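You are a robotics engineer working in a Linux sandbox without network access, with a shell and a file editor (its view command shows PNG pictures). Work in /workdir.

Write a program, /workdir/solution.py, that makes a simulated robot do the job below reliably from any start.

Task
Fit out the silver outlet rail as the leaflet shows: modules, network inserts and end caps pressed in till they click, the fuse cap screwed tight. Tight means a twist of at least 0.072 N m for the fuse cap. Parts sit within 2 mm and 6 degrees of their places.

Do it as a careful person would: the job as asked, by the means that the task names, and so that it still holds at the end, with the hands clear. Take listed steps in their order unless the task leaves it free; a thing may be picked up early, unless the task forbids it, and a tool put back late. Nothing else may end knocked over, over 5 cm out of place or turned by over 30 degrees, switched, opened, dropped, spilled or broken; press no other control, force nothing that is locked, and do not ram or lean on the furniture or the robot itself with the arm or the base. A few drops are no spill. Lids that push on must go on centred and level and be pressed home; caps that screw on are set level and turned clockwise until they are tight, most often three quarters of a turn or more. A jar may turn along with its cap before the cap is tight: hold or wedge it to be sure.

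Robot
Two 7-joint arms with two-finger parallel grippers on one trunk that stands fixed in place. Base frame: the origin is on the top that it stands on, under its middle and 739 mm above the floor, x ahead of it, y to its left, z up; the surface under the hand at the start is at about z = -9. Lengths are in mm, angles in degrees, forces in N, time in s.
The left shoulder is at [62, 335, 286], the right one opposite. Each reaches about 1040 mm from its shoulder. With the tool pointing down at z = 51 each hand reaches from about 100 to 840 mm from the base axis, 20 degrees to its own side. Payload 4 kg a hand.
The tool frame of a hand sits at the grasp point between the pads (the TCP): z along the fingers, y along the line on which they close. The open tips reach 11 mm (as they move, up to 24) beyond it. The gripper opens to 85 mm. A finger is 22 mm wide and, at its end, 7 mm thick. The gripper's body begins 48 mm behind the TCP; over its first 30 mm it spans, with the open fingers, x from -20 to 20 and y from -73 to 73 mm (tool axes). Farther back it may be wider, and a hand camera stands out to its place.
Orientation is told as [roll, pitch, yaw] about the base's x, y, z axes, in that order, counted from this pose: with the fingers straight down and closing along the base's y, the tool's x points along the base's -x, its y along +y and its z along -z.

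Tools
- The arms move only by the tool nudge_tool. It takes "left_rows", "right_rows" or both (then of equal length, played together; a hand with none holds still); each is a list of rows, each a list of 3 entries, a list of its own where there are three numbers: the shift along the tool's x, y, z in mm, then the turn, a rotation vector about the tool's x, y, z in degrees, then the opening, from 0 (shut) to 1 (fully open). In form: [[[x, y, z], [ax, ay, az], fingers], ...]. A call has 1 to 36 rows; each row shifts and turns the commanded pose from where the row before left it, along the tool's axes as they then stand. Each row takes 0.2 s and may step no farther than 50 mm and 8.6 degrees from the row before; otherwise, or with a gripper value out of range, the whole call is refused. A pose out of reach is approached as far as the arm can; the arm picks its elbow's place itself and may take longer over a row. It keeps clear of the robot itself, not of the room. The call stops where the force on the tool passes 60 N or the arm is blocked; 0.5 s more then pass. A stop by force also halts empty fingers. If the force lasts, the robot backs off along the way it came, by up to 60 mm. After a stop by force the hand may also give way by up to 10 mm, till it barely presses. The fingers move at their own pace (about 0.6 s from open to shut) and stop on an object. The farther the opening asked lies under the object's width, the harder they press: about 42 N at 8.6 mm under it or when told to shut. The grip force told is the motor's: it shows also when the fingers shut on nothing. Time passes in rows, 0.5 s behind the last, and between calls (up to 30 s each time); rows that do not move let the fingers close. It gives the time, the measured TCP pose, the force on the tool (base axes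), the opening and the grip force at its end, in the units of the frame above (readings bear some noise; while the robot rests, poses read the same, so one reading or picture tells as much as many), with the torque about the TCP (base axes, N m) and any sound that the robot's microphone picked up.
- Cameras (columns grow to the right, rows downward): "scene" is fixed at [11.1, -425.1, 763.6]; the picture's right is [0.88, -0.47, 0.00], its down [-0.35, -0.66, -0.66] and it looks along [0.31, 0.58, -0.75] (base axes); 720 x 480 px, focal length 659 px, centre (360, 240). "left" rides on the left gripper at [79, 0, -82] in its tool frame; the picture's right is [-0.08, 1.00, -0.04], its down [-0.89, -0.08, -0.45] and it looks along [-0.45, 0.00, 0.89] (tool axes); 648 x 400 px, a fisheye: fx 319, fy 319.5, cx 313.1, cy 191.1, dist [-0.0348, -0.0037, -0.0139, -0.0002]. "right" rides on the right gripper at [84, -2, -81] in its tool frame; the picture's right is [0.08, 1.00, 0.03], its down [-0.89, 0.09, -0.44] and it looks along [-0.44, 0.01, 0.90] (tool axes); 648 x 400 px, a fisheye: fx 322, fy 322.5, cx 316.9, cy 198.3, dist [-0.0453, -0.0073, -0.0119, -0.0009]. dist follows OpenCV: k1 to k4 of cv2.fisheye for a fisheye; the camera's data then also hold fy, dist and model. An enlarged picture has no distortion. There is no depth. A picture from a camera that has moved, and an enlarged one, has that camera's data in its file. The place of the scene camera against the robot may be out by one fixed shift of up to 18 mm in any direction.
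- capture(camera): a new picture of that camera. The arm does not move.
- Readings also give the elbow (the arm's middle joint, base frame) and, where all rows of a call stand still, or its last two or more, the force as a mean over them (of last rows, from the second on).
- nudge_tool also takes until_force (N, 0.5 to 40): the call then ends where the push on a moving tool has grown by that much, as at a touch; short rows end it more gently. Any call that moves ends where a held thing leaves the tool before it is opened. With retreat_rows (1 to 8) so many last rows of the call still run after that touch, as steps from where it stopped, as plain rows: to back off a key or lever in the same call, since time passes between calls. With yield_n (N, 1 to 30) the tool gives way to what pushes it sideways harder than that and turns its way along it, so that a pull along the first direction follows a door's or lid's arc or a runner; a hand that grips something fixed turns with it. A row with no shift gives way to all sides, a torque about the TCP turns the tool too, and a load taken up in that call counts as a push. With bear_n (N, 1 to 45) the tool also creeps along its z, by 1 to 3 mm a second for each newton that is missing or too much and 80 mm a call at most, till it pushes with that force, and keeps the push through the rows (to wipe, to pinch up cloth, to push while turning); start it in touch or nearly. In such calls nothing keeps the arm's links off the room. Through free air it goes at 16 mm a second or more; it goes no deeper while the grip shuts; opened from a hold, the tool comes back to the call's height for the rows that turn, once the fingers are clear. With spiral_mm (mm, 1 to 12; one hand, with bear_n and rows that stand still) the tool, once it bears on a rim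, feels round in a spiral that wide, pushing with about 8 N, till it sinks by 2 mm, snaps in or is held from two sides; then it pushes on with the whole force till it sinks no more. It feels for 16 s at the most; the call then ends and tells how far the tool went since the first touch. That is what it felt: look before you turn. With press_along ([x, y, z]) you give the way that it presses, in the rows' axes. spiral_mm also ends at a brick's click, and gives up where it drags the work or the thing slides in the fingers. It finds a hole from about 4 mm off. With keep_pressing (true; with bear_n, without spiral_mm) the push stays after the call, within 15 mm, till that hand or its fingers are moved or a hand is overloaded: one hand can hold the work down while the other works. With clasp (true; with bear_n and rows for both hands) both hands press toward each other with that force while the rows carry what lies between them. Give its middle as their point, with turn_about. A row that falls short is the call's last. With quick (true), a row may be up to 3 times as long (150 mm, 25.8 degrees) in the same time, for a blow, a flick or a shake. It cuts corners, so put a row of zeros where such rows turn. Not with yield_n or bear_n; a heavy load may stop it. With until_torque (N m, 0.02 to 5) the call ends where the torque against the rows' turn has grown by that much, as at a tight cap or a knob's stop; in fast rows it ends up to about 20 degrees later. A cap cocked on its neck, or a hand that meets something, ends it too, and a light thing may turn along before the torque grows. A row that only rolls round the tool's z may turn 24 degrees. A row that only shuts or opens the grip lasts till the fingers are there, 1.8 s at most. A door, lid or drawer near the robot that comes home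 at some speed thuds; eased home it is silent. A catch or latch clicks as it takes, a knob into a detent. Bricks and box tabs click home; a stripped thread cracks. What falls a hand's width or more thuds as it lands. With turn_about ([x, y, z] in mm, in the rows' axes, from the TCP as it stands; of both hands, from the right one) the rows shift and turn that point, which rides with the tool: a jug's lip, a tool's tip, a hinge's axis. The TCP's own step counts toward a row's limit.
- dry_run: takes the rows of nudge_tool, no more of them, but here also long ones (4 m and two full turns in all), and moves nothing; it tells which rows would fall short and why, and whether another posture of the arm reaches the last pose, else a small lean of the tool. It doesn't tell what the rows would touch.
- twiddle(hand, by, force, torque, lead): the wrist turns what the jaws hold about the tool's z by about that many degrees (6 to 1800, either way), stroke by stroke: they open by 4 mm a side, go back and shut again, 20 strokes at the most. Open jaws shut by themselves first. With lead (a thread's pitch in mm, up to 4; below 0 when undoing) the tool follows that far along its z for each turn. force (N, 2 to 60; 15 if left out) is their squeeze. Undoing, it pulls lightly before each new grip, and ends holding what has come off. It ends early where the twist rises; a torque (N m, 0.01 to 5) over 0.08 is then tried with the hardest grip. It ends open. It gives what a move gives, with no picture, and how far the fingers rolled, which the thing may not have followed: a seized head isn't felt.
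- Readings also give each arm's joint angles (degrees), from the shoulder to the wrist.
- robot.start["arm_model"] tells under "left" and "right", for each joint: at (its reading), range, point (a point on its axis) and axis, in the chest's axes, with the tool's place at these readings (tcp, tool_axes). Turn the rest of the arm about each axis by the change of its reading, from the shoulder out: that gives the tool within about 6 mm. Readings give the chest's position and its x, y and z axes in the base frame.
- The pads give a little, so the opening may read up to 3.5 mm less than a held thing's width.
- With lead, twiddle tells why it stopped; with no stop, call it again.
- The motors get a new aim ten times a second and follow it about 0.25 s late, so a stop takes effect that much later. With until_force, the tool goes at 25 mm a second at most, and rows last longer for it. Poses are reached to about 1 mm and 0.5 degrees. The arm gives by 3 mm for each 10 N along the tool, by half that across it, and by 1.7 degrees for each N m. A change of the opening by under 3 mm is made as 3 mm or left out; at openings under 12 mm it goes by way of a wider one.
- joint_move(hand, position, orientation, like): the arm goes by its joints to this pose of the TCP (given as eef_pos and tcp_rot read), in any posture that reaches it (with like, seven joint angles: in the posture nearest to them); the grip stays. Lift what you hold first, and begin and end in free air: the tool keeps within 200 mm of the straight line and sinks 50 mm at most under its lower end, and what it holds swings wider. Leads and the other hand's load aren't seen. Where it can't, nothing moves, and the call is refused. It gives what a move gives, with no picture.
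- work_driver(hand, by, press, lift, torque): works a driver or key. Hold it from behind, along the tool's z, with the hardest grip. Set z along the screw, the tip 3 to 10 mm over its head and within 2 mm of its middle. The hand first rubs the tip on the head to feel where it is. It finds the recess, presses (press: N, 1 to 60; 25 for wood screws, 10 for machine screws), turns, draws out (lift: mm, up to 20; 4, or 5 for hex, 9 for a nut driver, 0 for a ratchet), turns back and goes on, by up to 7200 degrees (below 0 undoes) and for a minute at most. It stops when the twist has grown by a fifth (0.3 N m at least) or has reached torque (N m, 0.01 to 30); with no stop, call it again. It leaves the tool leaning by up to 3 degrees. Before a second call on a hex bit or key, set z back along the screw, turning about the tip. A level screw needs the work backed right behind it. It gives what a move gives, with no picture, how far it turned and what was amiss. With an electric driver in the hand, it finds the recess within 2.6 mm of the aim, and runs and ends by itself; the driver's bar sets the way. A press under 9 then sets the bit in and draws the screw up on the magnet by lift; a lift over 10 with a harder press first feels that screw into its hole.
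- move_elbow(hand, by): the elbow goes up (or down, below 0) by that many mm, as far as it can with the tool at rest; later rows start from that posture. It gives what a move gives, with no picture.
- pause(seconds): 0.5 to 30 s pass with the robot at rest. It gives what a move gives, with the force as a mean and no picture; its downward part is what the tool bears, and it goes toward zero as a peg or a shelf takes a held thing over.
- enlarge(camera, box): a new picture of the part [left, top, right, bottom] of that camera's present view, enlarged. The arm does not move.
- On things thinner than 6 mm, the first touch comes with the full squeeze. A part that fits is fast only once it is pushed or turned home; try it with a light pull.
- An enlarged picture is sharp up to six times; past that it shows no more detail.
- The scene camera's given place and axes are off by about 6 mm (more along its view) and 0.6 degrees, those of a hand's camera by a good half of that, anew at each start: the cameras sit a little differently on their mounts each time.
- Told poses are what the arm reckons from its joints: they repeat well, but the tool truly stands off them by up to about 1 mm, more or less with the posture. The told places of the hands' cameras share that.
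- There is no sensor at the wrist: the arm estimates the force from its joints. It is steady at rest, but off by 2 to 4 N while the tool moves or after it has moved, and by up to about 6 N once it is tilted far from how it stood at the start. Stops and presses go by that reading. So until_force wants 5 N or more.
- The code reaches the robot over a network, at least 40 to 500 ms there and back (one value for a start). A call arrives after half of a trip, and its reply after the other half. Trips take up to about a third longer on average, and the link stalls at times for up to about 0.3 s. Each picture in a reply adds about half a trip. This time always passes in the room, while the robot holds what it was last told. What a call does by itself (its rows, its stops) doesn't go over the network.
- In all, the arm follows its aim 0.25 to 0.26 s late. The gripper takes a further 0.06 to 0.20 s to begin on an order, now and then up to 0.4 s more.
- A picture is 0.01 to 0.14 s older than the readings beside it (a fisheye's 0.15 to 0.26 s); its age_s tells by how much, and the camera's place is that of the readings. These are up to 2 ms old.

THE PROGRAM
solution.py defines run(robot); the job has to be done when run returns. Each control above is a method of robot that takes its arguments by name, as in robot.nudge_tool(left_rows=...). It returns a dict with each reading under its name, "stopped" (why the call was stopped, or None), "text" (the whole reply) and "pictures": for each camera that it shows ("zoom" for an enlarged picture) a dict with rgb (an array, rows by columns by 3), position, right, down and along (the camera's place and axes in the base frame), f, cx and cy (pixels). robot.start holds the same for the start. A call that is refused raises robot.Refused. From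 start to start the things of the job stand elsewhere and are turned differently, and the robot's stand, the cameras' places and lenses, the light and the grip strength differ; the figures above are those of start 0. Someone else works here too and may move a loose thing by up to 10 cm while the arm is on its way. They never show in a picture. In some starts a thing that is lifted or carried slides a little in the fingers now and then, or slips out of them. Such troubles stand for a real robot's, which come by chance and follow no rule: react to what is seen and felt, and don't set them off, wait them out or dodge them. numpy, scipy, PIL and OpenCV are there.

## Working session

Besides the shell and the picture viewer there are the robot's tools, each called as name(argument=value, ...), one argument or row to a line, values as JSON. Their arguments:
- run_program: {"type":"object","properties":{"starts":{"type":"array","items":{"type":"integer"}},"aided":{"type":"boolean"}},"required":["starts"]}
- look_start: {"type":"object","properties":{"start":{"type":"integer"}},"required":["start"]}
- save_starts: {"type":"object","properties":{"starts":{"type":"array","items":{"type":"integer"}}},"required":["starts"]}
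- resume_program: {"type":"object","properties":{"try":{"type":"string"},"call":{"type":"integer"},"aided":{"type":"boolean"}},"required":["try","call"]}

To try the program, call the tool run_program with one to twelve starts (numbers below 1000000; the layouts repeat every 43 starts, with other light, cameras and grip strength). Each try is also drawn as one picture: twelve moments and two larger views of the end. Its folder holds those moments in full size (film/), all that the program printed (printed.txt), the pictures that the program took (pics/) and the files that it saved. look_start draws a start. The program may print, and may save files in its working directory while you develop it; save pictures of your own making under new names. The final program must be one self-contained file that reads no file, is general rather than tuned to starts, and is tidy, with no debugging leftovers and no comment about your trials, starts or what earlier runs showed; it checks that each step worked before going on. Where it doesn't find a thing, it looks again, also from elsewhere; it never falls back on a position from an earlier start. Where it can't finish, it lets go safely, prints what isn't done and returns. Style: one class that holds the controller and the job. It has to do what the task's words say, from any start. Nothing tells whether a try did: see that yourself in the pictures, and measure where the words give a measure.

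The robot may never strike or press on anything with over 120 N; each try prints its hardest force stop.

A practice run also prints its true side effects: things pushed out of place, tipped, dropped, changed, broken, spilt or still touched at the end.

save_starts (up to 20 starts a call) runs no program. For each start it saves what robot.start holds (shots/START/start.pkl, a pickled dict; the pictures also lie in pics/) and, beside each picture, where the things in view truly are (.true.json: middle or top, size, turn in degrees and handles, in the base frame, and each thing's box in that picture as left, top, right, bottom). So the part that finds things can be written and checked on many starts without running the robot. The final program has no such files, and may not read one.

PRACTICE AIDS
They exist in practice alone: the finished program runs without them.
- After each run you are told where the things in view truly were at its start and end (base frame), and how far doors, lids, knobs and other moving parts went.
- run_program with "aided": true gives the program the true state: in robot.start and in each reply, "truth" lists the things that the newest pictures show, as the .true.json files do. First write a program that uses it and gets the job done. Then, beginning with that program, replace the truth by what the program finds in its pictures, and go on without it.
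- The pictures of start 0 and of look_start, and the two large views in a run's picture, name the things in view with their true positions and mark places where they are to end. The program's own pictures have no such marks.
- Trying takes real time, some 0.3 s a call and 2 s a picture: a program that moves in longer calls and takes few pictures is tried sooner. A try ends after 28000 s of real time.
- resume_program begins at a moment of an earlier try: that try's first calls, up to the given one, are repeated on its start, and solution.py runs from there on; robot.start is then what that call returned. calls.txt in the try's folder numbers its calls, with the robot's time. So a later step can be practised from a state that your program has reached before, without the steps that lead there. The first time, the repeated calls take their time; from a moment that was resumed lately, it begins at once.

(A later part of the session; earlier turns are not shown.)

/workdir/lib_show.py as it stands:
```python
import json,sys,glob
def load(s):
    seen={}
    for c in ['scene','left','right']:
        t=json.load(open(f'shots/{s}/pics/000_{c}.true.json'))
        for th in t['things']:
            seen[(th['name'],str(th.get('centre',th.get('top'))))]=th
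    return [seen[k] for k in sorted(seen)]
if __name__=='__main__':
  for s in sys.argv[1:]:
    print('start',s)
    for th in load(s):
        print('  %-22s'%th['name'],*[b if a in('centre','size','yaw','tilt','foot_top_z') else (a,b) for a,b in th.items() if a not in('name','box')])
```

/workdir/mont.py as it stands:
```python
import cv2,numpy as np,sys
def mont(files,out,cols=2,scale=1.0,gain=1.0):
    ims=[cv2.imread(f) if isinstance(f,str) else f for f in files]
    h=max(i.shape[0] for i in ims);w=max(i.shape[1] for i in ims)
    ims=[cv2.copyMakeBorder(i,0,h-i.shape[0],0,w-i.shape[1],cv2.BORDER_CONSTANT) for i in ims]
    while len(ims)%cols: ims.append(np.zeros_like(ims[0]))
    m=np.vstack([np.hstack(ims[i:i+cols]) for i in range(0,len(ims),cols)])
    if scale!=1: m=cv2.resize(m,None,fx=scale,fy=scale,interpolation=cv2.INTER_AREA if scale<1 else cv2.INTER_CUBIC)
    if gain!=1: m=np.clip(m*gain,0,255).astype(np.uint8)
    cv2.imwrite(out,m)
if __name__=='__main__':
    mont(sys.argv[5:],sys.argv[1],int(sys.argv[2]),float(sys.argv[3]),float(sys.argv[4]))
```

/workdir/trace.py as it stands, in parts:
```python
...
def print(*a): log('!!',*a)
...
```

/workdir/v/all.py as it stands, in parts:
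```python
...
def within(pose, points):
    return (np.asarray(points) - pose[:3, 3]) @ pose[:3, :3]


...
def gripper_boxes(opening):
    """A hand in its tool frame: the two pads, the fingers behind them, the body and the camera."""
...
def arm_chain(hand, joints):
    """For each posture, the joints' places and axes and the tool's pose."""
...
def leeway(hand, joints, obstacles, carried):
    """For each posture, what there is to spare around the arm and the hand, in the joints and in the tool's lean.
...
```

```bash
cd /workdir && grep -h "leant" runs/012_start0/log.txt runs/020_start85/log.txt runs/023_start58/log.txt runs/024_start0/log.txt | cut -c1-230 | head -30; sed -n '/^#261 /,/^#266 /p' runs/027_start0/log.txt | cut -c1-260
cat > t_f.py <<'E'
from dev import *
import sys,types
def loadstate(f): return pickle.load(open(f,'rb'))
for n in (105,114):
    d=loadstate('runs/027_start0/s%04d.pkl'%n)
    q=np.array(d['state']['left_joint angles']); p,_,t=arm_chain('left',q[None])
    print(q,'elbow',p[0,3],d['state']['left_elbow'],'wrist',p[0,4],'tcp',t[0,:3,3])
    print('in board',within(d['board'],p[0,3]),within(d['board'],p[0,4]))
    print(leeway('left',q[None],d['room'],gripper_boxes(30)))
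    print('right', d['state']['right_joint angles'],d['state']['right_elbow'],d['state']['right_eef_pos'])
for q in ([-33,37,-34,113,-6,61,0],[-6,52,-41,121,22,75,0]):
    q=np.array(q,float); p,_,t=arm_chain('left',q[None]);print(q,'elbow',p[0,3],'wrist',p[0,4],'tcp',t[0,:3,3])
E
python t_f.py
```

```text
#1 2s move<travel nudge l rows=11 [426.3, 165.2, 263.0] [-0.1, 0.1, 0.2] F [-1.0, 0.9, 0.4] op 85.3 ['the left forearm leant on something, up to 47 N', 'stopped in row 3 (left hand): the arm was blocked (forearm on something outsi
#3 12s travel<go_to_any joint l [332.6, 123.6, 230.3] [-8.6, 35.8, -10.7] F [2.5, 0.9, -1.0] op 85.1 q [-11  50 -66  87  14  92 132] dq 24 ['the left forearm leant on something, up to 75 N', 'stopped (left hand): the arm was block
#19 78s travel<go_to_any joint l [60.7, 388.3, 1091.9] [-151.1, 17.7, 130.5] F [-5.9, -1.5, 0.0] op 85.3 q [ 35 -30 -22  81 142  78  19] dq 99 ['the left upper arm leant on something, up to 43 N', 'stopped (left hand): the arm was
#20 82s travel<go_to_any joint l [57.5, 281.5, 1000.4] [-140.4, 11.8, 78.2] F [-4.1, -1.0, 1.0] op 85.3 q [ 56 -37 -40  89 114  78  12] dq 9 ['the left upper arm leant on something, up to 24 N']
#47 168s travel<go_to_any joint l [193.5, -428.1, 800.3] [-132.9, -40.5, 11.4] F [-3.2, -1.8, 0.4] op 85.3 q [-90 -62 -69  52 -11 -66  25] dq 76 ['the left forearm leant on something, up to 30 N', 'stopped (left hand): the arm was
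#240 629s screw_tight<advance twidd l by=720 force=25 torque=0.1 lead=1.5 [215.8, 139.5, 69.2] [0.3, -0.5, 5.4] F [0.2, 1.0, -1.1] op 21.1 T [-0.13, 0.14, 0.02] ['the left upper arm leant on something, up to 70 N', 'stopped: the a
#241 632s screw_tight<advance twidd l by=720 force=25 torque=0.1 lead=1.5 [215.3, 139.2, 70.3] [0.5, -1.0, -1.7] F [-0.6, 0.3, -6.6] op 21.1 T [0.16, -0.02, -0.07] ['the left upper arm leant on something, up to 64 N', 'stopped: th
#242 635s screw_tight<advance twidd l by=720 force=25 torque=0.1 lead=1.5 [215.9, 139.5, 69.7] [0.4, -1.5, -6.5] F [-2.2, 1.2, -6.2] op 21.1 T [0.0, -0.15, 0.09] ['the left upper arm leant on something, up to 99 N', 'stopped: the 
#243 638s screw_tight<advance twidd l by=720 force=25 torque=0.1 lead=1.5 [215.9, 139.5, 69.8] [0.4, -1.6, -7.0] F [-1.3, 1.8, -6.9] op 21.1 T [0.02, -0.11, 0.03] ['the left upper arm leant on something, up to 80 N', 'stopped: the
#244 639s move<withdraw nudge l rows=2 [215.3, 139.6, 85.0] [0.4, -1.6, -7.1] F [-0.5, 0.6, -2.5] op 32.1 ['the left upper arm leant on something, up to 43 N']
#252 656s screw_tight<advance twidd l by=720 force=25 torque=0.1 lead=1.5 [214.7, 139.8, 68.4] [0.6, -0.4, -72.1] F [-0.8, -0.2, -0.2] op 21.1 T [-0.17, -0.22, 0.17] ['the left upper arm leant on something, up to 48 N', 'stopped: 
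#253 659s screw_tight<advance twidd l by=720 force=25 torque=0.1 lead=1.5 [214.3, 139.0, 69.3] [1.3, -0.4, -76.0] F [-0.7, 1.0, 0.9] op 21.1 T [-0.08, -0.04, 0.04] ['the left upper arm leant on something, up to 61 N', 'stopped: th
#254 662s screw_tight<advance twidd l by=720 force=25 torque=0.1 lead=1.5 [214.1, 139.1, 69.4] [1.8, -0.5, -79.2] F [-1.2, 0.2, 0.4] op 21.1 T [-0.21, -0.16, 0.05] ['the left upper arm leant on something, up to 61 N', 'stopped: th
#255 666s screw_tight<advance twidd l by=720 force=25 torque=0.1 lead=1.5 [213.0, 139.2, 69.3] [2.1, -0.4, -82.0] F [0.0, 0.6, -0.4] op 21.1 T [0.02, -0.06, -0.01] ['the left upper arm leant on something, up to 49 N', 'stopped: th
#256 667s move<withdraw nudge l rows=2 [212.0, 138.6, 86.4] [2.2, -0.4, -82.0] F [-0.8, -0.6, -1.8] op 32.1 ['the left upper arm leant on something, up to 29 N']
#258 686s swing<travel joint l [216.0, 140.6, 97.9] [0.1, 0.0, -82.0] F [-0.4, -0.4, -1.5] op 32.1 q [  39   16  -14  139    9   26 -159] dq 2 ['the left upper arm leant on something, up to 22 N']
#263 700s screw_tight<advance twidd l by=720 force=25 torque=0.1 lead=1.5 [215.8, 138.7, 68.3] [0.2, 1.2, 154.7] F [-0.3, -0.4, -0.1] op 21.1 T [-0.05, 0.14, -0.02] ['the left upper arm leant on something, up to 87 N', 'stopped: t
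#264 703s screw_tight<advance twidd l by=720 force=25 torque=0.1 lead=1.5 [214.0, 138.3, 68.9] [-0.1, 1.4, 148.6] F [-0.8, 0.3, -1.4] op 21.1 T [0.15, -0.06, -0.01] ['the left upper arm leant on something, up to 62 N', 'stopped: t
#265 706s screw_tight<advance twidd l by=720 force=25 torque=0.1 lead=1.5 [213.7, 138.0, 70.0] [-0.7, 1.8, 140.2] F [-0.5, 0.8, -2.5] op 21.1 T [-0.04, 0.05, -0.01] ['the left upper arm leant on something, up to 65 N', 'stopped: t
#266 710s screw_tight<advance twidd l by=720 force=25 torque=0.1 lead=1.5 [212.8, 137.9, 70.2] [-1.4, 2.1, 131.2] F [0.1, 1.4, -0.9] op 21.1 T [0.08, 0.21, -0.06] ['the left upper arm leant on something, up to 63 N', 'stopped: the
#267 711s move<withdraw nudge l rows=2 [211.8, 137.7, 85.6] [-1.4, 2.1, 131.2] F [-1.3, 0.5, -1.9] op 32.1 ['the left upper arm leant on something, up to 27 N']
#275 729s screw_tight<advance twidd l by=720 force=25 torque=0.1 lead=1.5 [214.5, 138.3, 69.3] [-0.3, -0.8, 22.4] F [0.1, 1.4, -3.3] op 21.1 T [0.07, 0.09, 0.07] ['the left upper arm leant on something, up to 65 N', 'stopped: the 
#276 732s screw_tight<advance twidd l by=720 force=25 torque=0.1 lead=1.5 [213.5, 138.2, 68.8] [-0.6, -1.3, 15.4] F [-1.0, 0.0, -0.4] op 21.1 T [0.15, -0.1, -0.01] ['the left upper arm leant on something, up to 62 N', 'stopped: th
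#277 736s screw_tight<advance twidd l by=720 force=25 torque=0.1 lead=1.5 [212.1, 137.9, 70.0] [-0.2, -2.0, 6.5] F [-0.3, 1.1, -6.4] op 21.1 T [-0.18, -0.09, -0.01] ['the left upper arm leant on something, up to 69 N', 'stopped: t
#278 739s screw_tight<advance twidd l by=720 force=25 torque=0.1 lead=1.5 [213.0, 138.3, 69.1] [-0.4, -2.1, 6.1] F [-1.0, 2.5, -5.3] op 21.1 T [-0.1, 0.05, 0.04] ['the left upper arm leant on something, up to 63 N', 'stopped: the 
#279 740s move<withdraw nudge l rows=2 [212.7, 138.5, 85.6] [-0.4, -2.2, 6.1] F [-0.6, -0.7, -2.7] op 32.1 ['the left upper arm leant on something, up to 39 N']
#287 757s screw_tight<advance twidd l by=720 force=25 torque=0.1 lead=1.5 [213.8, 137.2, 68.5] [-0.2, 0.0, -68.3] F [-1.2, 0.5, -1.2] op 21.1 T [0.01, -0.17, -0.02] ['the left upper arm leant on something, up to 36 N', 'stopped: t
#288 760s screw_tight<advance twidd l by=720 force=25 torque=0.1 lead=1.5 [214.0, 136.3, 68.8] [0.4, -0.4, -71.4] F [-1.5, -0.4, -1.5] op 21.1 T [0.07, -0.23, -0.09] ['the left upper arm leant on something, up to 56 N', 'stopped: 
#289 764s screw_tight<advance twidd l by=720 force=25 torque=0.1 lead=1.5 [212.6, 135.8, 68.9] [0.7, -0.6, -74.4] F [-1.1, 0.3, -1.2] op 21.1 T [-0.01, -0.11, 0.13] ['the left upper arm leant on something, up to 52 N', 'stopped: t
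#290 767s screw_tight<advance twidd l by=720 force=25 torque=0.1 lead=1.5 [211.9, 135.5, 69.8] [1.2, -0.5, -77.5] F [-1.5, 0.4, -3.2] op 21.1 T [0.14, -0.14, -0.04] ['the left upper arm leant on something, up to 60 N', 'stopped: t
#261 712s move<withdraw nudge l rows=2 [294.9, 221.3, 90.6] [0.9, -28.3, 166.9] F [-0.2, 0.3, -3.2] op 49.1 
#262 714s assume<swing joint l [354.4, 235.9, 160.7] [16.7, -36.7, -165.7] F [-0.2, -1.8, -2.8] op 49.1 q [-32  42 -42 103  -3  71 -27] dq 2 
#263 718s assume<swing joint l [333.3, 268.5, 128.7] [-1.9, -35.3, -129.6] F [-0.1, -0.2, -1.2] op 49.1 q [-33  37 -34 113  -6  61 -45] dq 49 ['the left forearm leant on something, up to 87 N', 'stopped (left hand): the arm was blocked (forearm on something ou
#264 724s assume<swing joint l [177.6, 300.6, 106.7] [52.8, -7.9, 68.6] F [1.6, -0.1, -2.5] op 49.1 q [ -6  52 -41 121  22  75  50] dq 1 ['the left forearm leant on something, up to 32 N']
#265 730s assume<swing joint l [233.1, 335.0, 84.7] [0.0, 59.9, -89.8] F [0.6, 1.7, -1.1] op 49.1 q [ 22  66 -50 130  50  90 144] dq 0 
#266 731s move<travel nudge l rows=2 [233.1, 335.0, 84.7] [0.1, 59.9, -90.2] F [0.7, 1.4, -1.1] op 49.1 
[  0.6  39.5 -72.  139.   59.4  44.8 -76.5] elbow [323.05 337.07 614.37] [322.8, 336.8, 614.1] wrist [214.57 140.11 394.68] tcp [214.96 140.77  85.18]
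in board [-287.19   49.85  618.05] [-97.37 -70.54 398.28]
[[ -3.69 572.99   9.   342.   180.  ]]
right [18.0, 4.3, 48.9, 118.2, -3.7, 59.3, 122.3] [97.2, -326.0, 705.0] [325.4, -465.3, 233.3]
[  6.7  37.6 -60.4 140.1  60.9  36.4 -25.2] elbow [311.62 309.14 622.59] [311.0, 309.0, 623.0] wrist [218.67 140.37 374.19] tcp [213.4  140.9   64.73]
in board [-260.01   36.73  626.26] [-97.39 -66.44 377.79]
[[-11.9  406.76   5.7  345.3  179.96]]
right [18.0, 4.2, 48.8, 118.2, -3.6, 59.3, 122.3] [95.8, -326.0, 704.8] [325.4, -465.3, 233.4]
[-33.  37. -34. 113.  -6.  61.   0.] elbow [266.45 471.82 624.02] wrist [453.73 394.2  383.75] tcp [329.55 263.64 132.11]
[ -6.  52. -41. 121.  22.  75.   0.] elbow [386.48 371.32 548.18] wrist [400.52 190.22 291.6 ] tcp [178.82 300.78 106.1 ]
```

View /workdir/runs/027_start0/film.png

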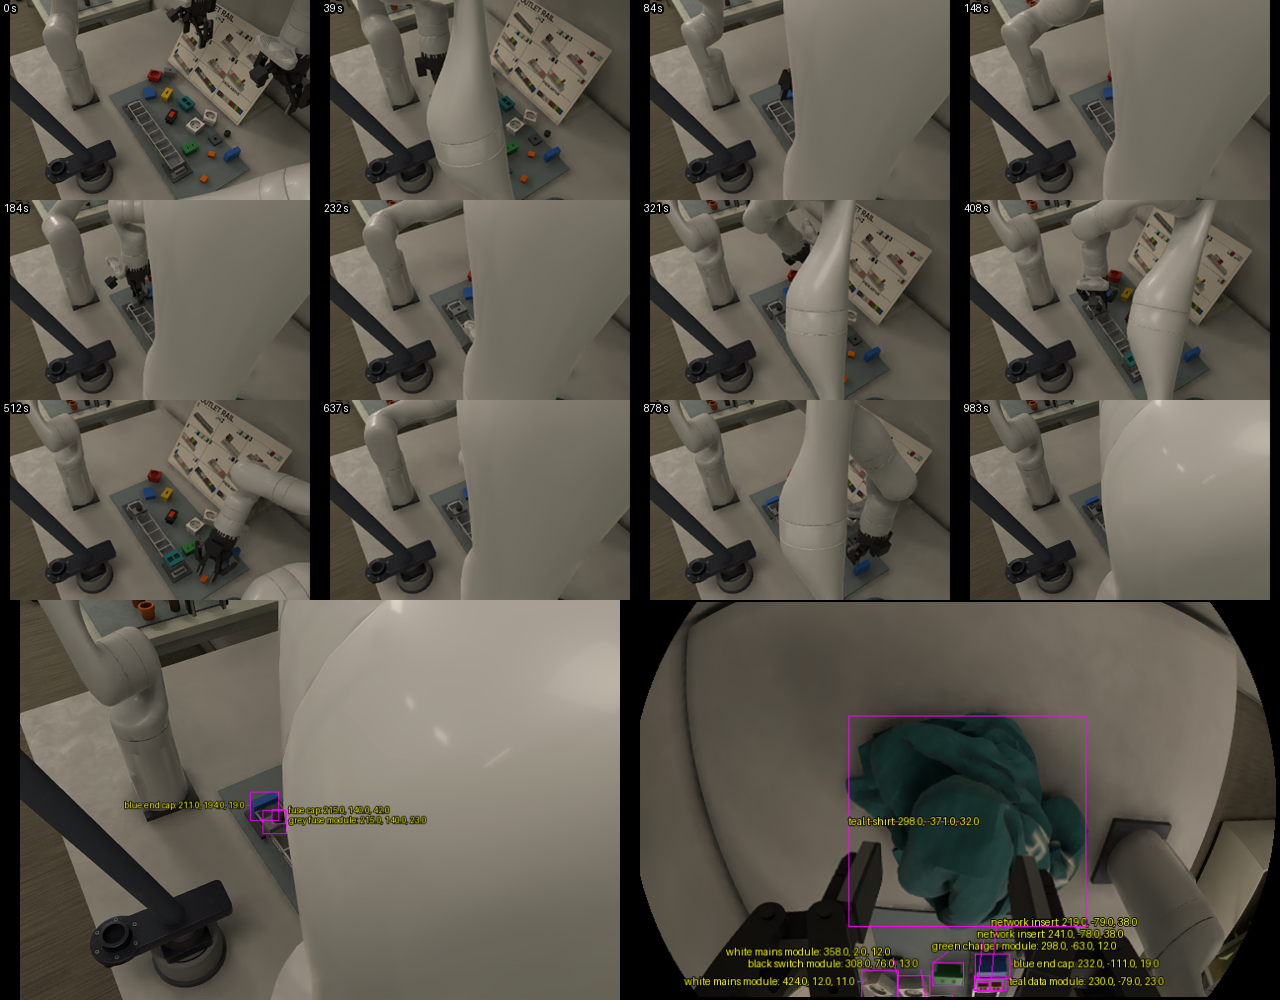

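```bash
cd /workdir && for s in 3 58; do echo "=========== $s"; grep -v "^#\|rail\|home" runs/027_start$s/log.txt | cut -c1-210; done
```

```text
=========== 3
  @45 spot 20s black [343 -33  11] t85; grey [457 334  12] t8; white [324  48  14] t0; white [397  32  13] t0; red [345 278  14] t0; green [389 342  12] t1; yellow [400 146  14] t2; teal [463 107   7] t1; fuse 
== @45 grey
  plan 0s grey left seat press w 29 cost 3.0 lean 12>10 tilt 8>0
  @47 resight grey 0.65/0.97/130 0.29/0.84/-24 moved 0.8 0.7 tilt 7 err [-1.1  2.8 -0.9] tilt 0 yaw 74.0
  @53 grip grey 0.50/0.51/-6 0.26/0.48/-102 16 best 0.50 d [-1.5  0.7 -0.1] [ 0.4  1.1 -0.3] err [-0.4  2.7 -1.3] tilt 8 yaw 87.0
== @66 teal
  plan 0s teal left seat press w 44 cost 1.9 lean 1>0 tilt 1>0
  @68 resight teal 0.86/0.95/277 0.31/0.84/-5 0.33/0.80/-1 0.41/0.90/86 moved 2.2 0.6 tilt 0 err [-0.3  0.  -0. ] tilt 0 yaw 175.0
  @74 grip teal 0.76/0.96/215 0.37/0.92/59 2 best 0.76 d [ 0.4 -0.2  0.9] [-0.1 -0.2 -0.2] err [-0.6  1.  -1.4] tilt 1 yaw 86.0
== @84 fuse cap
  plan 1s fuse cap right seat press w 23 cost 3.0 lean 12>0 tilt 12>0
  @93 resight fuse cap 0.03/0.60/-42 0.08/0.50/-53 moved 0.4 0.1 tilt 12 err [-56.4   9.6   3.5] tilt 180 yaw 38.0
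!! fuse cap: it is not where it was
== @94 fuse cap
  @102 resight black 0.79/0.95/513 0.43/0.78/75 moved 2.6 0.8 tilt 84 err [-0.1 -1.1 -0.7] tilt 84 yaw -107.0
  @102 resight white 0.87/0.73/463 0.50/0.65/96 0.35/0.69/-43 0.35/0.62/-115 moved 3.0 0.2 tilt 0 err [ 0.4 -0.9 -0.1] tilt 0 yaw -103.0
  @102 resight white 0.91/0.88/603 0.49/0.58/49 0.44/0.66/23 0.52/0.61/98 moved 2.9 0.2 tilt 0 err [-0.6 -0.6 -1.3] tilt 0 yaw 172.0
  @102 resight yellow 0.77/0.93/207 0.45/0.88/81 moved 5.5 2.5 tilt 1 err [-0.8 -3.2  0.1] tilt 0 yaw -21.0
  @102 resight insert 0.80/0.92/173 0.75/0.94/131 0.60/0.91/92 0.57/0.91/73 moved 2.1 0.6 tilt 91 err [-0.2 -1.1 -0.8] tilt 90 yaw -153.0
  @102 spot 0s fuse cap [485 -30   3] t180;
  plan 14s fuse cap right detour  w 23 cost 3.1 lean 0>0 tilt 180>180
  @105 resight fuse cap 0.70/0.65/52 0.30/0.54/-20 moved 0.9 0.5 tilt 180 err [ 0.9  0.2 -0.9] tilt 180 yaw 38.0
  @114 grip fuse cap 0.55/0.56/9 0.21/0.29/-31 16 best 0.57 d [-0.2  0.4 -0.3] [-0.   0.3  0. ] err [ 0.7  0.7 -1.4] tilt 180 yaw 47.0
== @118 fuse cap
  plan 26s fuse cap right detour  w 23 cost 1.8 lean 0>0 tilt 180>180
  @121 resight fuse cap 0.67/0.62/44 0.29/0.37/-34 moved 1.7 0.4 tilt 180 err [0.1 0.1 0.3] tilt 180 yaw 48.0
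  @127 grip fuse cap 0.59/0.54/17 0.19/0.44/-28 16 best 0.60 d [-0.9 -0.3  0.6] [0.1 0.3 0. ] err [-0.4 -1.2 -0.9] tilt 180 yaw 48.0
== @131 fuse cap
  plan 24s fuse cap right detour  w 23 cost 1.8 lean 0>0 tilt 180>180
  @133 resight fuse cap 0.69/0.62/49 0.31/0.27/-38 moved 1.0 0.5 tilt 180 err [-0.8  0.1  0.3] tilt 180 yaw 48.0
  @139 grip fuse cap 0.57/0.50/11 0.22/0.44/-27 16 best 0.61 d [-0.2  0.3  1.6] [ 0.1 -0.3  0. ] err [ 0.1 -1.1 -0.6] tilt 179 yaw 48.0
== @143 fuse cap
  plan 25s fuse cap right detour  w 23 cost 1.8 lean 0>0 tilt 180>180
  @145 resight fuse cap 0.68/0.62/47 0.29/0.30/-40 moved 0.4 0.4 tilt 180 err [-0.3  0.3  0.3] tilt 180 yaw 48.0
  @151 grip fuse cap 0.59/0.56/19 0.21/0.46/-24 16 best 0.59 d [-0.9  0.   0.2] [0.  0.1 0. ] err [ 0.4 -0.5 -0.5] tilt 180 yaw 47.0
== @155 fuse cap
  plan 24s fuse cap right detour  w 23 cost 1.8 lean 0>0 tilt 180>180
  @157 resight fuse cap 0.68/0.62/46 0.29/0.28/-40 moved 0.8 0.4 tilt 180 err [-1.3 -0.3  0.3] tilt 180 yaw 47.0
  @163 grip fuse cap 0.57/0.61/22 0.20/0.46/-27 16 best 0.61 d [-1.5  0.1  0.8] [ 0.  -0.3  0. ] err [ 0.2 -0.8 -0.6] tilt 179 yaw 47.0
== @167 insert
  @173 resight insert 0.49/0.52/16 0.40/0.37/-32 0.35/0.50/-32 0.32/0.33/-59 moved 1.6 0.5 tilt 90 err [ 0.6  1.2 -0.3] tilt 90 yaw -85.0
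  plan 2s insert left detour  w 17 cost 3.0 lean 0>0 tilt 90>90
  @177 resight insert 0.86/0.90/91 0.72/0.76/68 0.63/0.87/47 0.60/0.74/42 moved 1.0 0.3 tilt 90 err [-0.3  1.8 -0.3] tilt 90 yaw -85.0
  @183 grip insert 0.70/0.94/57 0.47/0.64/11 2 best 0.70 d [-0.8  0.6  0.5] [0.  0.6 0.1] err [-0.1  1.2 -0.7] tilt 89 yaw 172.0
== @187 insert
  @191 resight insert 0.86/0.93/197 0.59/0.74/75 0.66/0.89/109 0.64/0.74/87 moved 1.1 1.6 tilt 91 err [-0.8 -0.  -0.3] tilt 90 yaw -153.0
  plan 1s insert left detour  w 17 cost 6.6 lean 31>60 tilt 91>0
  @193 resight insert 0.90/0.94/106 0.83/0.75/83 0.61/0.84/48 0.69/0.66/48 moved 1.8 1.3 tilt 91 err [-0.5 -1.8 -0.2] tilt 90 yaw -153.0
  @204 grip insert 0.84/0.95/91 0.71/0.59/56 2 best 0.84 d [ 0.4 -0.7 -0.2] [-0.   0.5 -0.2] err [ 1.6  0.9 -0.3] tilt 1 yaw -180.0
== @208 insert
  plan 0s insert left seat  w 17 cost 3.1 lean 0>0 tilt 0>0
  @210 resight insert 0.86/0.94/106 0.81/0.70/93 0.51/0.71/26 0.61/0.59/44 moved 0.8 0.3 tilt 0 err [ 0.3  0.5 -0.3] tilt 0 yaw 180.0
  @216 grip insert 0.82/0.92/88 0.72/0.67/61 2 best 0.82 d [0.3 0.3 0.3] [-0.  -0.2  0.1] err [ 0.1 -0.2 -0.1] tilt 0 yaw 87.0
== @223 insert
== @232 insert
  plan 1s insert left detour  w 17 cost 4.9 lean 60>30 tilt 90>0
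  @234 resight insert 0.80/0.92/83 0.71/0.92/57 0.62/0.90/51 0.59/0.89/42 moved 1.7 0.3 tilt 90 err [-1.1  1.2  0.5] tilt 90 yaw 180.0
  @240 grip insert 0.78/0.90/75 0.63/0.87/44 2 best 0.78 d [ 0.4  0.3 -0.3] [0.  0.4 0. ] err [-0.2  1.5 -1.3] tilt 0 yaw 180.0
== @244 insert
  plan 0s insert left seat  w 15 cost 3.0 lean 0>0 tilt 0>0
  @246 resight insert 0.89/0.92/107 0.86/0.59/97 0.46/0.70/17 0.53/0.65/30 moved 0.8 0.3 tilt 0 err [-0.3  0.3 -0.3] tilt 0 yaw 180.0
  @252 grip insert 0.77/0.94/76 0.68/0.65/44 2 best 0.77 d [0.6 0.4 0.8] [ 0.1  0.4 -0. ] err [ 0.3 -0.2 -0.7] tilt 1 yaw -94.0
== @262 insert
== @275 end cap
  plan 1s end cap left seat  w 18 cost 3.3 lean 10>10 tilt 1>0
  @277 resight end cap 0.83/0.95/111 0.54/0.94/58 moved 1.2 0.9 tilt 1 err [-1.   0.1 -2.6] tilt 0 yaw 94.0
  @283 grip end cap 0.68/0.95/72 0.47/0.95/34 2 best 0.68 d [ 0.2 -0.4 -0.3] [ 0.1 -0.5 -0.3] err [-0.8 -0.2 -1. ] tilt 1 yaw 87.0
== @288 end cap
== @301 end cap
  @308 resight end cap 0.58/0.96/256 0.67/0.96/310 moved 1.5 179.1 tilt 88 err [-1.1  0.8 -1.2] tilt 90 yaw -6.0
  plan 30s end cap right detour  w 41 cost 7.5 lean 55>35 tilt 88>90
  @310 resight end cap 0.75/0.97/161 0.75/0.97/161 moved 1.7 0.7 tilt 88 err [ 0.4  0.  -1.3] tilt 90 yaw -6.0
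  @320 grip end cap 0.80/0.97/182 0.80/0.97/182 2 best 0.80 d [-1.1  0.1  2.3] [ 0.   0.1 -0.3] err [-2.6 -0.6 -1.3] tilt 90 yaw -28.0
== @324 end cap
  plan 1s end cap left detour  w 18 cost 4.4 lean 60>30 tilt 90>0
  @330 resight end cap 0.71/0.97/81 0.60/0.97/69 moved 2.7 1.5 tilt 90 err [ 0.  -1.1 -0.1] tilt 90 yaw -29.0
  @336 grip end cap 0.78/0.87/71 0.68/0.93/68 2 best 0.78 d [-0.7  0.3 -0.8] [ 0.  -0.5  0.2] err [ 0.4  0.  -0.3] tilt 0 yaw -90.0
== @340 end cap
  plan 0s end cap left seat press w 52 cost 1.5 lean 0>0 tilt 0>0
  @342 resight end cap 0.63/0.96/123 0.46/0.95/68 moved 1.9 0.3 tilt 0 err [-0.4 -0.  -0.6] tilt 0 yaw -90.0
  @348 grip end cap 0.84/0.93/165 0.60/0.92/115 2 best 0.84 d [-1.3  0.   2.4] [-0.3 -0.6  0. ] err [-0.8 -1.9 -2.8] tilt 1 yaw 86.0
  @353 grip end cap 0.84/0.93/163 0.60/0.92/114 2 best 0.84 d [-0.  -0.1  0.4] [-0.1  0.2 -0.1] err [-0.8 -1.8 -2.6] tilt 0 yaw 86.0
  @358 grip end cap 0.85/0.93/164 0.60/0.93/114 2 best 0.85 d [ 0.4 -0.1 -0.2] [-0.1  0.1 -0. ] err [ 0.  -2.1 -2.1] tilt 1 yaw 86.0
  @363 grip end cap 0.86/0.93/166 0.61/0.93/118 2 best 0.86 d [ 0.3 -0.1 -0.5] [-0.1 -0.3 -0.1] err [-0.3 -1.2 -1.8] tilt 0 yaw 90.0
!! end cap: it does not go in
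== @367 end cap
  plan 0s end cap right seat press w 52 cost 2.0 lean 0>0 tilt 0>0
  @372 resight end cap 0.73/0.93/137 0.52/0.93/84 moved 0.6 0.9 tilt 1 err [-1.7 -0.7 -0.6] tilt 0 yaw 90.0
  @382 grip end cap 0.83/0.93/160 0.58/0.92/110 2 best 0.83 d [-1.   0.3  2.3] [ 0.1  1.2 -0.1] err [ 0.  -1.7 -1.9] tilt 1 yaw 86.0
  @387 grip end cap 0.84/0.93/163 0.59/0.92/114 2 best 0.84 d [-0.4  0.3  0.2] [ 0.1 -0.1 -0.2] err [ 0.6 -1.9 -2.3] tilt 0 yaw 86.0
  @392 grip end cap 0.83/0.93/158 0.59/0.92/109 2 best 0.83 d [ 0.1 -0.3 -0.2] [ 0.1  0.1 -0. ] err [ 0.5 -2.2 -2.5] tilt 0 yaw 86.0
  @397 grip end cap 0.86/0.93/164 0.61/0.93/116 2 best 0.86 d [-0.2 -0.2  0. ] [-0.1 -0.3  0.1] err [-0.1 -1.4 -2.5] tilt 0 yaw 89.0
!! end cap: it does not go in
== @401 end cap
  plan 0s end cap right seat press w 52 cost 1.6 lean 0>0 tilt 0>0
  @404 resight end cap 0.61/0.95/118 0.44/0.94/62 moved 2.6 0.6 tilt 1 err [ 0.3 -0.2 -0.5] tilt 0 yaw 90.0
  @410 grip end cap 0.85/0.92/161 0.59/0.92/110 2 best 0.85 d [-0.3  0.3  1.8] [ 0.1  0.7 -0.1] err [ 0.2 -0.6 -3.2] tilt 0 yaw -94.0
=========== 58
  @57 spot 21s black [ 366 -169   11] t84; grey [216 140  14] t0; white [ 334 -114   13] t1; white [419 -97  14] t1; red [233  76  13] t1; green [290 176  14] t1; yellow [296 -60  14] t0; teal [389   5  13] t1;
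== @57 grey
  plan 0s grey right seat press w 28 cost 2.5 lean 0>0 tilt 0>0
  @68 resight grey 0.71/0.91/138 0.34/0.86/11 moved 2.2 0.3 tilt 0 err [-0.6  0.2  0.7] tilt 0 yaw 27.0
  @76 grip grey 0.57/0.40/-13 0.29/0.47/-91 16 best 0.59 d [-0.2  0.3  1.6] [-0.1  1.  -0.1] err [0.2 0.1 0.6] tilt 0 yaw 121.0
== @84 teal
  plan 0s teal right seat press w 43 cost 2.1 lean 1>0 tilt 1>0
  @88 resight teal 0.81/0.88/232 0.30/0.79/-27 0.29/0.73/-36 0.35/0.88/33 moved 0.7 0.2 tilt 1 err [-0.5  0.4  0.1] tilt 0 yaw 90.0
  @94 grip teal 0.78/0.97/216 0.20/0.89/-44 2 best 0.78 d [-0.4  0.4  1.8] [-0.1  0.5 -0. ] err [0.1 0.6 0. ] tilt 1 yaw -59.0
== @104 fuse cap
  plan 20s fuse cap right detour  w 22 cost 7.1 lean 29>30 tilt 179>180
!! fuse cap: the right arm finds no way
== @104 fuse cap
  plan 20s fuse cap right detour  w 22 cost 8.6 lean 29>30 tilt 179>180
!! fuse cap: the right arm finds no way
== @104 fuse cap
  plan 20s fuse cap right detour  w 22 cost 10.1 lean 29>30 tilt 179>180
!! fuse cap: the right arm finds no way
== @104 fuse cap
  plan 20s fuse cap right detour  w 22 cost 11.6 lean 29>30 tilt 179>180
!! fuse cap: the right arm finds no way
== @104 fuse cap
  plan 19s fuse cap right detour  w 22 cost 13.1 lean 29>30 tilt 179>180
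!! fuse cap: the right arm finds no way
== @104 fuse cap
  plan 19s fuse cap right detour  w 22 cost 14.6 lean 29>30 tilt 179>180
!! fuse cap: the right arm finds no way
== @104 insert
  @108 resight insert 0.84/0.76/185 0.89/0.96/217 0.61/0.67/81 0.57/0.83/81 moved 1.0 179.9 tilt 0 err [-0.2 -0.1  0.9] tilt 0 yaw 77.0
  plan 0s insert right seat  w 15 cost 3.0 lean 0>0 tilt 0>0
  @110 resight insert 0.85/0.96/103 0.83/0.63/90 0.54/0.67/32 0.61/0.54/40 moved 0.8 0.6 tilt 0 err [-0.1  0.8  1. ] tilt 0 yaw 77.0
  @116 grip insert 0.76/0.94/72 0.74/0.63/55 2 best 0.76 d [0.4 0.  0. ] [-0.1  0.6  0.1] err [-0.4  0.9  1.2] tilt 1 yaw 121.0
== @126 insert
== @136 insert
== @145 insert
== @155 insert
== @167 insert
== @179 insert
  @186 resight insert 0.89/0.95/216 0.76/0.80/145 0.65/0.90/104 0.63/0.75/81 moved 0.9 0.6 tilt 90 err [ 0.2  1.  -0.2] tilt 90 yaw -62.0
  plan 27s insert right detour  w 21 cost 6.8 lean 30>60 tilt 90>90
  @190 resight insert 0.77/0.94/78 0.75/0.94/73 0.68/0.91/55 0.63/0.90/47 moved 0.4 0.1 tilt 90 err [ 0.   0.6 -0.1] tilt 90 yaw -62.0
  @199 grip insert 0.81/0.86/68 0.77/0.86/66 2 best 0.81 d [-0.1  0.1 -0.4] [ 0.1  0.6 -0. ] err [ 0.1  0.7 -0.2] tilt 90 yaw 90.0
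== @203 insert
  plan 0s insert right seat  w 15 cost 8.3 lean 35>55 tilt 90>0
  @205 resight insert 0.69/0.93/46 0.64/0.93/40 0.51/0.84/24 0.42/0.83/13 moved 0.2 0.1 tilt 90 err [-0.3  0.2  0.1] tilt 90 yaw 90.0
  @211 grip insert 0.63/0.95/38 0.61/0.94/35 2 best 0.63 d [-0.1 -0.3 -0.4] [ 0.1  0.1 -0.1] err [0.  0.7 0.8] tilt 1 yaw -59.0
  @213 grip insert 0.62/0.95/37 0.59/0.95/34 2 best 0.62 d [-0.2 -0.1 -0.2] [ 0.1 -0.4 -0.1] err [0.6 0.9 0.3] tilt 1 yaw -60.0
== @218 insert
== @228 end cap
  plan 0s end cap right seat press w 50 cost 1.6 lean 1>0 tilt 1>0
  @230 resight end cap 0.69/0.98/142 0.49/0.98/86 moved 1.0 1.0 tilt 1 err [-0.3  0.9  1.7] tilt 0 yaw 13.0
  @236 grip end cap 0.82/0.99/163 0.58/0.99/115 2 best 0.82 d [-1.   0.1  1.6] [-0.4 -0.8  0.2] err [ 0.2 -0.6 -1. ] tilt 2 yaw 121.0
== @250 end cap
  @254 resight end cap 0.76/0.99/383 0.67/0.99/327 moved 0.7 1.9 tilt 90 err [-0.2  0.9  0.4] tilt 90 yaw 123.0
  plan 1s end cap right detour  w 50 cost 5.5 lean 50>40 tilt 90>0
  @259 resight end cap 0.77/0.99/185 0.80/0.99/203 moved 1.0 178.2 tilt 88 err [-0.9  1.6  0.6] tilt 90 yaw 123.0
!! end cap: it lies another way round
== @259 end cap
  plan 7s end cap right detour  w 50 cost 7.0 lean 52>40 tilt 88>180
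  @261 resight end cap 0.75/0.99/189 0.67/0.99/149 moved 0.3 2.0 tilt 86 err [-0.7  1.7  0.6] tilt 90 yaw 123.0
  @271 grip end cap 0.73/0.98/190 0.89/0.96/197 2 best 0.89 d [-0.2  0.2  1. ] [ 0.1 -4.6 -0.1] err [-0.7  0.  -0.1] tilt 4 yaw 30.0
== @275 end cap
  plan 2s end cap right detour  w 50 cost 5.0 lean 30>60 tilt 180>90
!! end cap: the right arm does not get there
== @287 end cap
  plan 2s end cap right detour  w 50 cost 6.1 lean 30>60 tilt 180>90
  @290 resight end cap 0.55/0.96/117 0.77/0.96/160 moved 0.7 179.0 tilt 1 err [-0.   0.4  0.4] tilt 0 yaw 30.0
!! end cap: it lies another way round
== @290 end cap
  plan 0s end cap right seat press w 50 cost 1.5 lean 1>0 tilt 1>0
  @294 resight end cap 0.72/0.96/142 0.51/0.95/86 moved 1.0 0.9 tilt 1 err [-0.6  1.2  0.3] tilt 0 yaw 30.0
  @300 grip end cap 0.81/0.98/156 0.56/0.98/105 2 best 0.81 d [-0.7 -0.1 -0.6] [ 0.1 -2.1 -0.3] err [ 0.5 -0.8 -0.3] tilt 1 yaw 121.0
  @305 grip end cap 0.68/0.98/135 0.53/0.98/98 2 best 0.68 d [-0.2  0.2  0.1] [ 0.2  1.9 -0.1] err [ 0.4 -0.8  0.1] tilt 1 yaw 121.0
  @310 grip end cap 0.78/0.98/157 0.55/0.98/105 2 best 0.78 d [-0.2 -0.   0.6] [ 0.  -0.9  0.1] err [ 0.6 -0.4 -1.1] tilt 1 yaw 121.0
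  @315 grip end cap 0.74/0.98/147 0.52/0.98/98 2 best 0.74 d [-0.1  0.1 -0.4] [-0.1  1.  -0. ] err [ 0.5 -0.7 -1.1] tilt 0 yaw 120.0
!! end cap: it does not go in
== @320 end cap
  plan 0s end cap right seat press w 50 cost 1.5 lean 0>0 tilt 0>0
  @322 resight end cap 0.76/0.98/155 0.55/0.98/99 moved 1.2 0.7 tilt 0 err [-0.6  0.8  0.5] tilt 0 yaw 120.0
  @330 grip end cap 0.77/0.98/151 0.53/0.98/100 2 best 0.77 d [-0.9  0.3  0.2] [-0.1  0.  -0.1] err [ 1.  -0.7 -1.1] tilt 0 yaw -59.0
  @335 grip end cap 0.77/0.98/155 0.54/0.98/102 2 best 0.77 d [0.1 0.  0.4] [ 0.   0.  -0.1] err [ 0.7 -0.4 -0.4] tilt 0 yaw -59.0
  @340 grip end cap 0.79/0.98/157 0.55/0.98/105 2 best 0.79 d [-0.5 -0.5 -0.3] [-0.  -0.  -0.1] err [ 1.  -1.1 -0.8] tilt 1 yaw -59.0
  @345 grip end cap 0.75/0.98/151 0.53/0.98/101 2 best 0.75 d [ 0.1  0.4 -0.5] [-0.2  1.1  0. ] err [ 0.9 -1.1 -0.2] tilt 0 yaw -60.0
!! end cap: it does not go in
```

```bash
cd /workdir && sed -n '/@348 grip/,/@358 grip/p' runs/027_start3/log.txt | cut -c1-330; echo; sed -n '/@300 grip/,/@305 grip/p' runs/027_start58/log.txt | cut -c1-330; echo;  sed -n '/@236 grip/,/== @250/p' runs/027_start58/log.txt | cut -c1-330; echo; sed -n '/@116 grip/,/== @145/p' runs/027_start58/log.txt | cut -c1-250
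```

```text
  @348 grip end cap 0.84/0.93/165 0.60/0.92/115 2 best 0.84 d [-1.3  0.   2.4] [-0.3 -0.6  0. ] err [-0.8 -1.9 -2.8] tilt 1 yaw 86.0
  @348 rail 0.74/0.86/412 0.74/0.86/413 d [2.1 1.1 0. ] yaw -93.72 err [-0.9 -1.5  0. ] tilt 0 yaw -94.0
  home [225.4 -65.1  38.9] mouth 60.3
#295 823s move<set_in nudge l rows=1 [226.0, -65.8, 102.1] [-0.4, 0.5, -93.7] F [0.6, 0.1, 0.6] op 52.4 
#296 826s feel<sink nudge l rows=8 until_force=9 [226.0, -65.3, 68.4] [-0.4, 0.5, -93.8] F [0.3, -0.9, 2.0] op 52.4 ['stopped in row 8 (left hand): touch']
#297 827s move<withdraw nudge l rows=3 [226.0, -64.6, 105.2] [-0.4, 0.5, -93.7] F [1.1, 1.2, 0.5] op 52.4 
#298 828s move<travel nudge l rows=2 [225.2, -65.2, 104.5] [-0.4, 0.5, -93.8] F [0.4, 0.1, 1.1] op 52.4 
  @353 grip end cap 0.84/0.93/163 0.60/0.92/114 2 best 0.84 d [-0.  -0.1  0.4] [-0.1  0.2 -0.1] err [-0.8 -1.8 -2.6] tilt 0 yaw 86.0
  @353 rail 0.73/0.86/379 0.73/0.86/377 d [-0.3 -0.3 -0. ] yaw -93.75 err [-1.2 -1.1  0. ] tilt 0 yaw -94.0
  home [225.2 -64.7  39.3] mouth 60.7
#299 830s move<set_in nudge l rows=1 [225.3, -65.1, 104.5] [-0.4, 0.5, -93.7] F [0.5, 0.2, 1.0] op 52.4 
#300 833s feel<sink nudge l rows=9 until_force=9 [224.9, -64.9, 68.4] [-0.7, 0.6, -93.8] F [0.0, 0.8, 2.7] op 52.4 ['stopped in row 9 (left hand): touch']
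#301 834s move<withdraw nudge l rows=3 [225.8, -64.3, 105.4] [-0.6, 0.5, -93.8] F [0.0, 0.1, -0.1] op 52.4 
#302 835s move<travel nudge l rows=2 [225.0, -65.0, 104.8] [-0.3, 0.9, -93.8] F [0.4, 0.3, 0.5] op 52.4 
  @358 grip end cap 0.85/0.93/164 0.60/0.93/114 2 best 0.85 d [ 0.4 -0.1 -0.2] [-0.1  0.1 -0. ] err [ 0.  -2.1 -2.1] tilt 1 yaw 86.0

  @300 grip end cap 0.81/0.98/156 0.56/0.98/105 2 best 0.81 d [-0.7 -0.1 -0.6] [ 0.1 -2.1 -0.3] err [ 0.5 -0.8 -0.3] tilt 1 yaw 121.0
  @300 rail 0.69/0.82/288 0.69/0.82/288 d [0.7 0.2 0. ] yaw -59.11 err [0.  0.1 0.2] tilt 0 yaw -59.0
  home [ 328.  -272.6   33.9] mouth 54.6
#263 619s move<set_in nudge r rows=1 [327.7, -271.7, 98.1] [0.3, 1.6, -59.6] F [0.0, -1.5, -1.2] op 50.7 
#264 622s feel<sink nudge r rows=9 until_force=9 [328.1, -272.0, 63.6] [0.3, 1.6, -59.6] F [-0.8, 0.4, 1.8] op 50.7 ['stopped in row 9 (right hand): touch']
#265 623s move<withdraw nudge r rows=3 [327.4, -272.3, 97.8] [0.1, 1.8, -59.6] F [0.7, 1.4, -1.1] op 50.7 
#266 624s move<travel nudge r rows=2 [328.3, -272.5, 97.5] [0.4, 2.2, -59.6] F [0.2, 2.3, -0.6] op 50.7 
  @305 grip end cap 0.68/0.98/135 0.53/0.98/98 2 best 0.68 d [-0.2  0.2  0.1] [ 0.2  1.9 -0.1] err [ 0.4 -0.8  0.1] tilt 1 yaw 121.0

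  @236 grip end cap 0.82/0.99/163 0.58/0.99/115 2 best 0.82 d [-1.   0.1  1.6] [-0.4 -0.8  0.2] err [ 0.2 -0.6 -1. ] tilt 2 yaw 121.0
  @236 rail 0.82/0.44/86 0.82/0.44/88 d [-0.4 -1.3  0. ] yaw -59.09 err [-0.5  0.6  0.2] tilt 0 yaw -59.0
  home [161.    6.1  34.8] mouth 55.6
#207 492s move<set_in nudge r rows=1 [160.9, 5.9, 96.3] [-0.6, 0.6, -59.0] F [0.1, -1.1, 1.8] op 50.7 
#208 494s feel<sink nudge r rows=8 until_force=9 [160.3, 6.3, 58.8] [-0.6, 0.6, -59.0] F [-0.7, 0.4, 1.7] op 50.7 
#209 495s settle<set_in nudge r rows=2 [160.5, 6.4, 58.7] [-0.6, 0.6, -59.0] F [-0.6, 0.4, 1.7] op 50.7 
#210 496s settle<set_in nudge r rows=2 [161.4, 5.8, 58.9] [-0.6, 0.6, -59.0] F [-0.6, 0.7, 1.2] op 50.7 
#211 497s settle<set_in nudge r rows=2 [160.2, 6.2, 58.5] [-0.6, 0.6, -59.0] F [0.0, 0.6, 1.6] op 50.7 
#212 498s settle<set_in nudge r rows=2 [161.5, 6.9, 58.4] [-0.6, 0.6, -59.0] F [0.6, 0.2, 1.8] op 50.7 
#213 499s settle<set_in nudge r rows=2 [161.4, 5.8, 58.3] [-0.6, 0.6, -59.0] F [-0.1, 1.1, 1.4] op 50.7 
#214 501s feel<sink nudge r rows=12 until_force=9 [160.3, 6.4, 54.8] [-0.6, 0.6, -59.0] F [-0.8, 1.3, 1.4] op 50.7 ['stopped in row 5 (right hand): touch']
#215 506s bear<set_in nudge r rows=7 bear_n=8 spiral_mm=3 [161.9, 4.2, 36.6] [-0.3, 0.9, -59.1] F [-0.5, 0.1, 0.8] op 50.7 ['the right tool went since the first touch: [1.5, -2.5, -18.1]', 'stopped in row 7 (right hand): it sank and bears again, or is held from two sides']
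#216 508s bear<click nudge r rows=7 bear_n=18 [162.0, 4.5, 36.3] [-0.3, 0.8, -59.1] F [-1.2, -2.8, 16.6] op 50.7 
#217 510s bear<click nudge r rows=7 bear_n=32 [162.4, 4.8, 35.2] [-1.0, 1.0, -59.3] F [-0.6, -3.9, 30.5] op 50.7 ['heard: snap']
#218 510s relax<let_go nudge r rows=2 [161.5, 4.2, 35.4] [-0.6, 1.0, -59.2] F [-0.5, 0.8, 7.3] op 50.7 
#219 512s set_fingers<let_go nudge r rows=1 [161.6, 4.2, 35.4] [-0.8, 1.0, -59.2] F [-0.2, 0.1, 0.2] op 56.1 
#220 514s move<withdraw nudge r rows=4 [161.7, 4.0, 82.0] [0.0, 1.0, -59.2] F [0.8, 2.4, -2.2] op 56.1 
== @250 end cap

  @116 grip insert 0.76/0.94/72 0.74/0.63/55 2 best 0.76 d [0.4 0.  0. ] [-0.1  0.6  0.1] err [-0.4  0.9  1.2] tilt 1 yaw 121.0
  @116 rail 0.72/0.64/291 0.73/0.65/304 d [-1.  -0.9  0. ] yaw -59.61 err [-0.6  0.1  0.2] tilt 0 yaw -59.0
  home [ 295.3 -246.6   62.5] mouth 75.6
#96 281s move<set_in nudge r rows=1 [295.8, -246.8, 102.4] [-0.2, -0.6, -149.6] F [1.1, 0.1, 0.1] op 15.0 
#97 282s feel<sink nudge r rows=5 until_force=9 [295.1, -247.2, 78.5] [-0.2, -0.7, -149.5] F [0.3, 0.0, 0.8] op 15.0 
#98 283s settle<set_in nudge r rows=2 [296.1, -246.3, 78.5] [-0.2, -0.6, -149.6] F [0.0, -0.4, 0.6] op 15.0 
#99 284s settle<set_in nudge r rows=2 [295.0, -247.0, 78.4] [-0.2, -0.6, -149.6] F [0.5, 0.6, 0.0] op 15.0 
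#100 285s settle<set_in nudge r rows=2 [295.2, -246.1, 78.4] [-0.2, -0.6, -149.6] F [-0.1, 0.2, -0.2] op 15.0 
#101 286s settle<set_in nudge r rows=2 [295.2, -246.2, 78.4] [-0.2, -0.6, -149.6] F [-0.1, 0.3, -0.2] op 15.0 
#102 287s feel<sink nudge r rows=7 until_force=9 [295.0, -246.7, 77.2] [-0.2, -0.6, -149.6] F [0.3, 0.1, -0.4] op 15.0 ['stopped in row 4 (right hand): touch']
#103 290s bear<set_in nudge r rows=7 bear_n=8 spiral_mm=3 [296.6, -246.7, 66.5] [-0.6, -0.1, -149.6] F [0.4, -1.5, 0.0] op 15.0 ['the right tool went since the first touch: [0.4, 0.0, -9.6]', 'heard: snap', 'stopped in row 7 (right hand): it sank and
#104 292s set_fingers<let_go nudge r rows=1 [296.6, -246.7, 66.5] [-0.5, -0.1, -149.6] F [0.3, -0.9, -0.4] op 20.4 
#105 292s move<withdraw nudge r rows=2 [296.5, -246.9, 88.1] [-0.5, -0.1, -149.6] F [1.1, 1.3, -0.3] op 20.4 
== @126 insert
#106 294s set_fingers<come_over nudge r rows=1 [296.5, -246.9, 88.1] [-0.5, 0.0, -149.6] F [0.8, 1.2, -0.3] op 0.0 
#107 295s move<travel nudge r rows=2 [295.3, -246.3, 102.0] [-0.2, -0.5, -149.6] F [0.2, -0.8, 0.8] op 0.0 
  home [ 295.4 -246.5   72.1]
#108 297s feel<sink nudge r rows=9 until_force=9 [295.9, -245.8, 74.8] [0.1, -0.2, -149.6] F [0.4, 1.6, 1.5] op 0.0 ['stopped in row 9 (right hand): touch']
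#109 299s bear<click nudge r rows=7 bear_n=18 [295.9, -245.8, 74.6] [0.2, -0.1, -149.6] F [-2.1, 0.5, 18.3] op 0.0 
#110 301s bear<click nudge r rows=7 bear_n=32 [295.8, -245.7, 74.2] [0.3, 0.0, -149.5] F [-4.4, -0.4, 33.6] op 0.0 
#111 303s bear<click nudge r rows=7 bear_n=45 [296.2, -245.5, 74.0] [0.3, 0.1, -149.5] F [-5.5, -0.7, 44.9] op 0.0 
#112 304s click<press_home nudge r rows=2 [296.2, -245.6, 73.9] [0.4, 0.2, -149.5] F [-5.1, -0.2, 50.5] op 0.0 
#113 305s relax<press_home nudge r rows=2 [296.3, -245.6, 74.4] [0.2, 0.1, -149.5] F [0.6, 2.1, 6.7] op 0.0 
#114 306s move<withdraw nudge r rows=1 [295.2, -246.5, 84.6] [0.2, -0.1, -149.6] F [0.9, 0.1, 0.3] op 0.0 
#115 306s move<withdraw nudge r rows=1 [295.8, -245.0, 87.2] [0.2, -0.1, -149.5] F [0.4, -0.4, 0.2] op 0.0 
== @136 insert
#116 307s set_fingers<come_over nudge r rows=1 [295.9, -245.2, 87.2] [0.1, -0.1, -149.6] F [0.5, -0.4, 0.1] op 0.0 
#117 308s move<travel nudge r rows=2 [295.0, -246.7, 102.7] [-0.2, 0.2, -149.6] F [-0.7, 0.3, -1.5] op 0.0 
  home [ 295.4 -246.5   72.1]
#118 310s feel<sink nudge r rows=9 until_force=9 [295.4, -246.4, 74.6] [-0.2, 0.1, -149.6] F [0.8, -1.0, 2.3] op 0.0 ['stopped in row 9 (right hand): touch']
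#119 312s bear<click nudge r rows=7 bear_n=18 [295.5, -246.3, 74.4] [-0.1, 0.2, -149.6] F [-1.6, -2.5, 19.5] op 0.0 
#120 314s bear<click nudge r rows=7 bear_n=32 [295.6, -246.2, 74.2] [-0.1, 0.2, -149.6] F [-3.1, -3.2, 31.6] op 0.0 
#121 316s bear<click nudge r rows=7 bear_n=45 [295.8, -246.0, 74.1] [0.0, 0.3, -149.5] F [-4.9, -4.1, 46.0] op 0.0 
#122 317s click<press_home nudge r rows=2 [296.0, -246.0, 73.8] [0.1, 0.3, -149.5] F [-5.6, -4.3, 51.9] op 0.0 
#123 318s relax<press_home nudge r rows=2 [296.0, -246.1, 74.3] [-0.2, 0.3, -149.5] F [1.6, -0.7, 7.2] op 0.0 
#124 319s move<withdraw nudge r rows=1 [294.9, -247.3, 85.6] [-0.2, 0.1, -149.6] F [1.1, -0.4, 0.7] op 0.0 
== @145 insert
```

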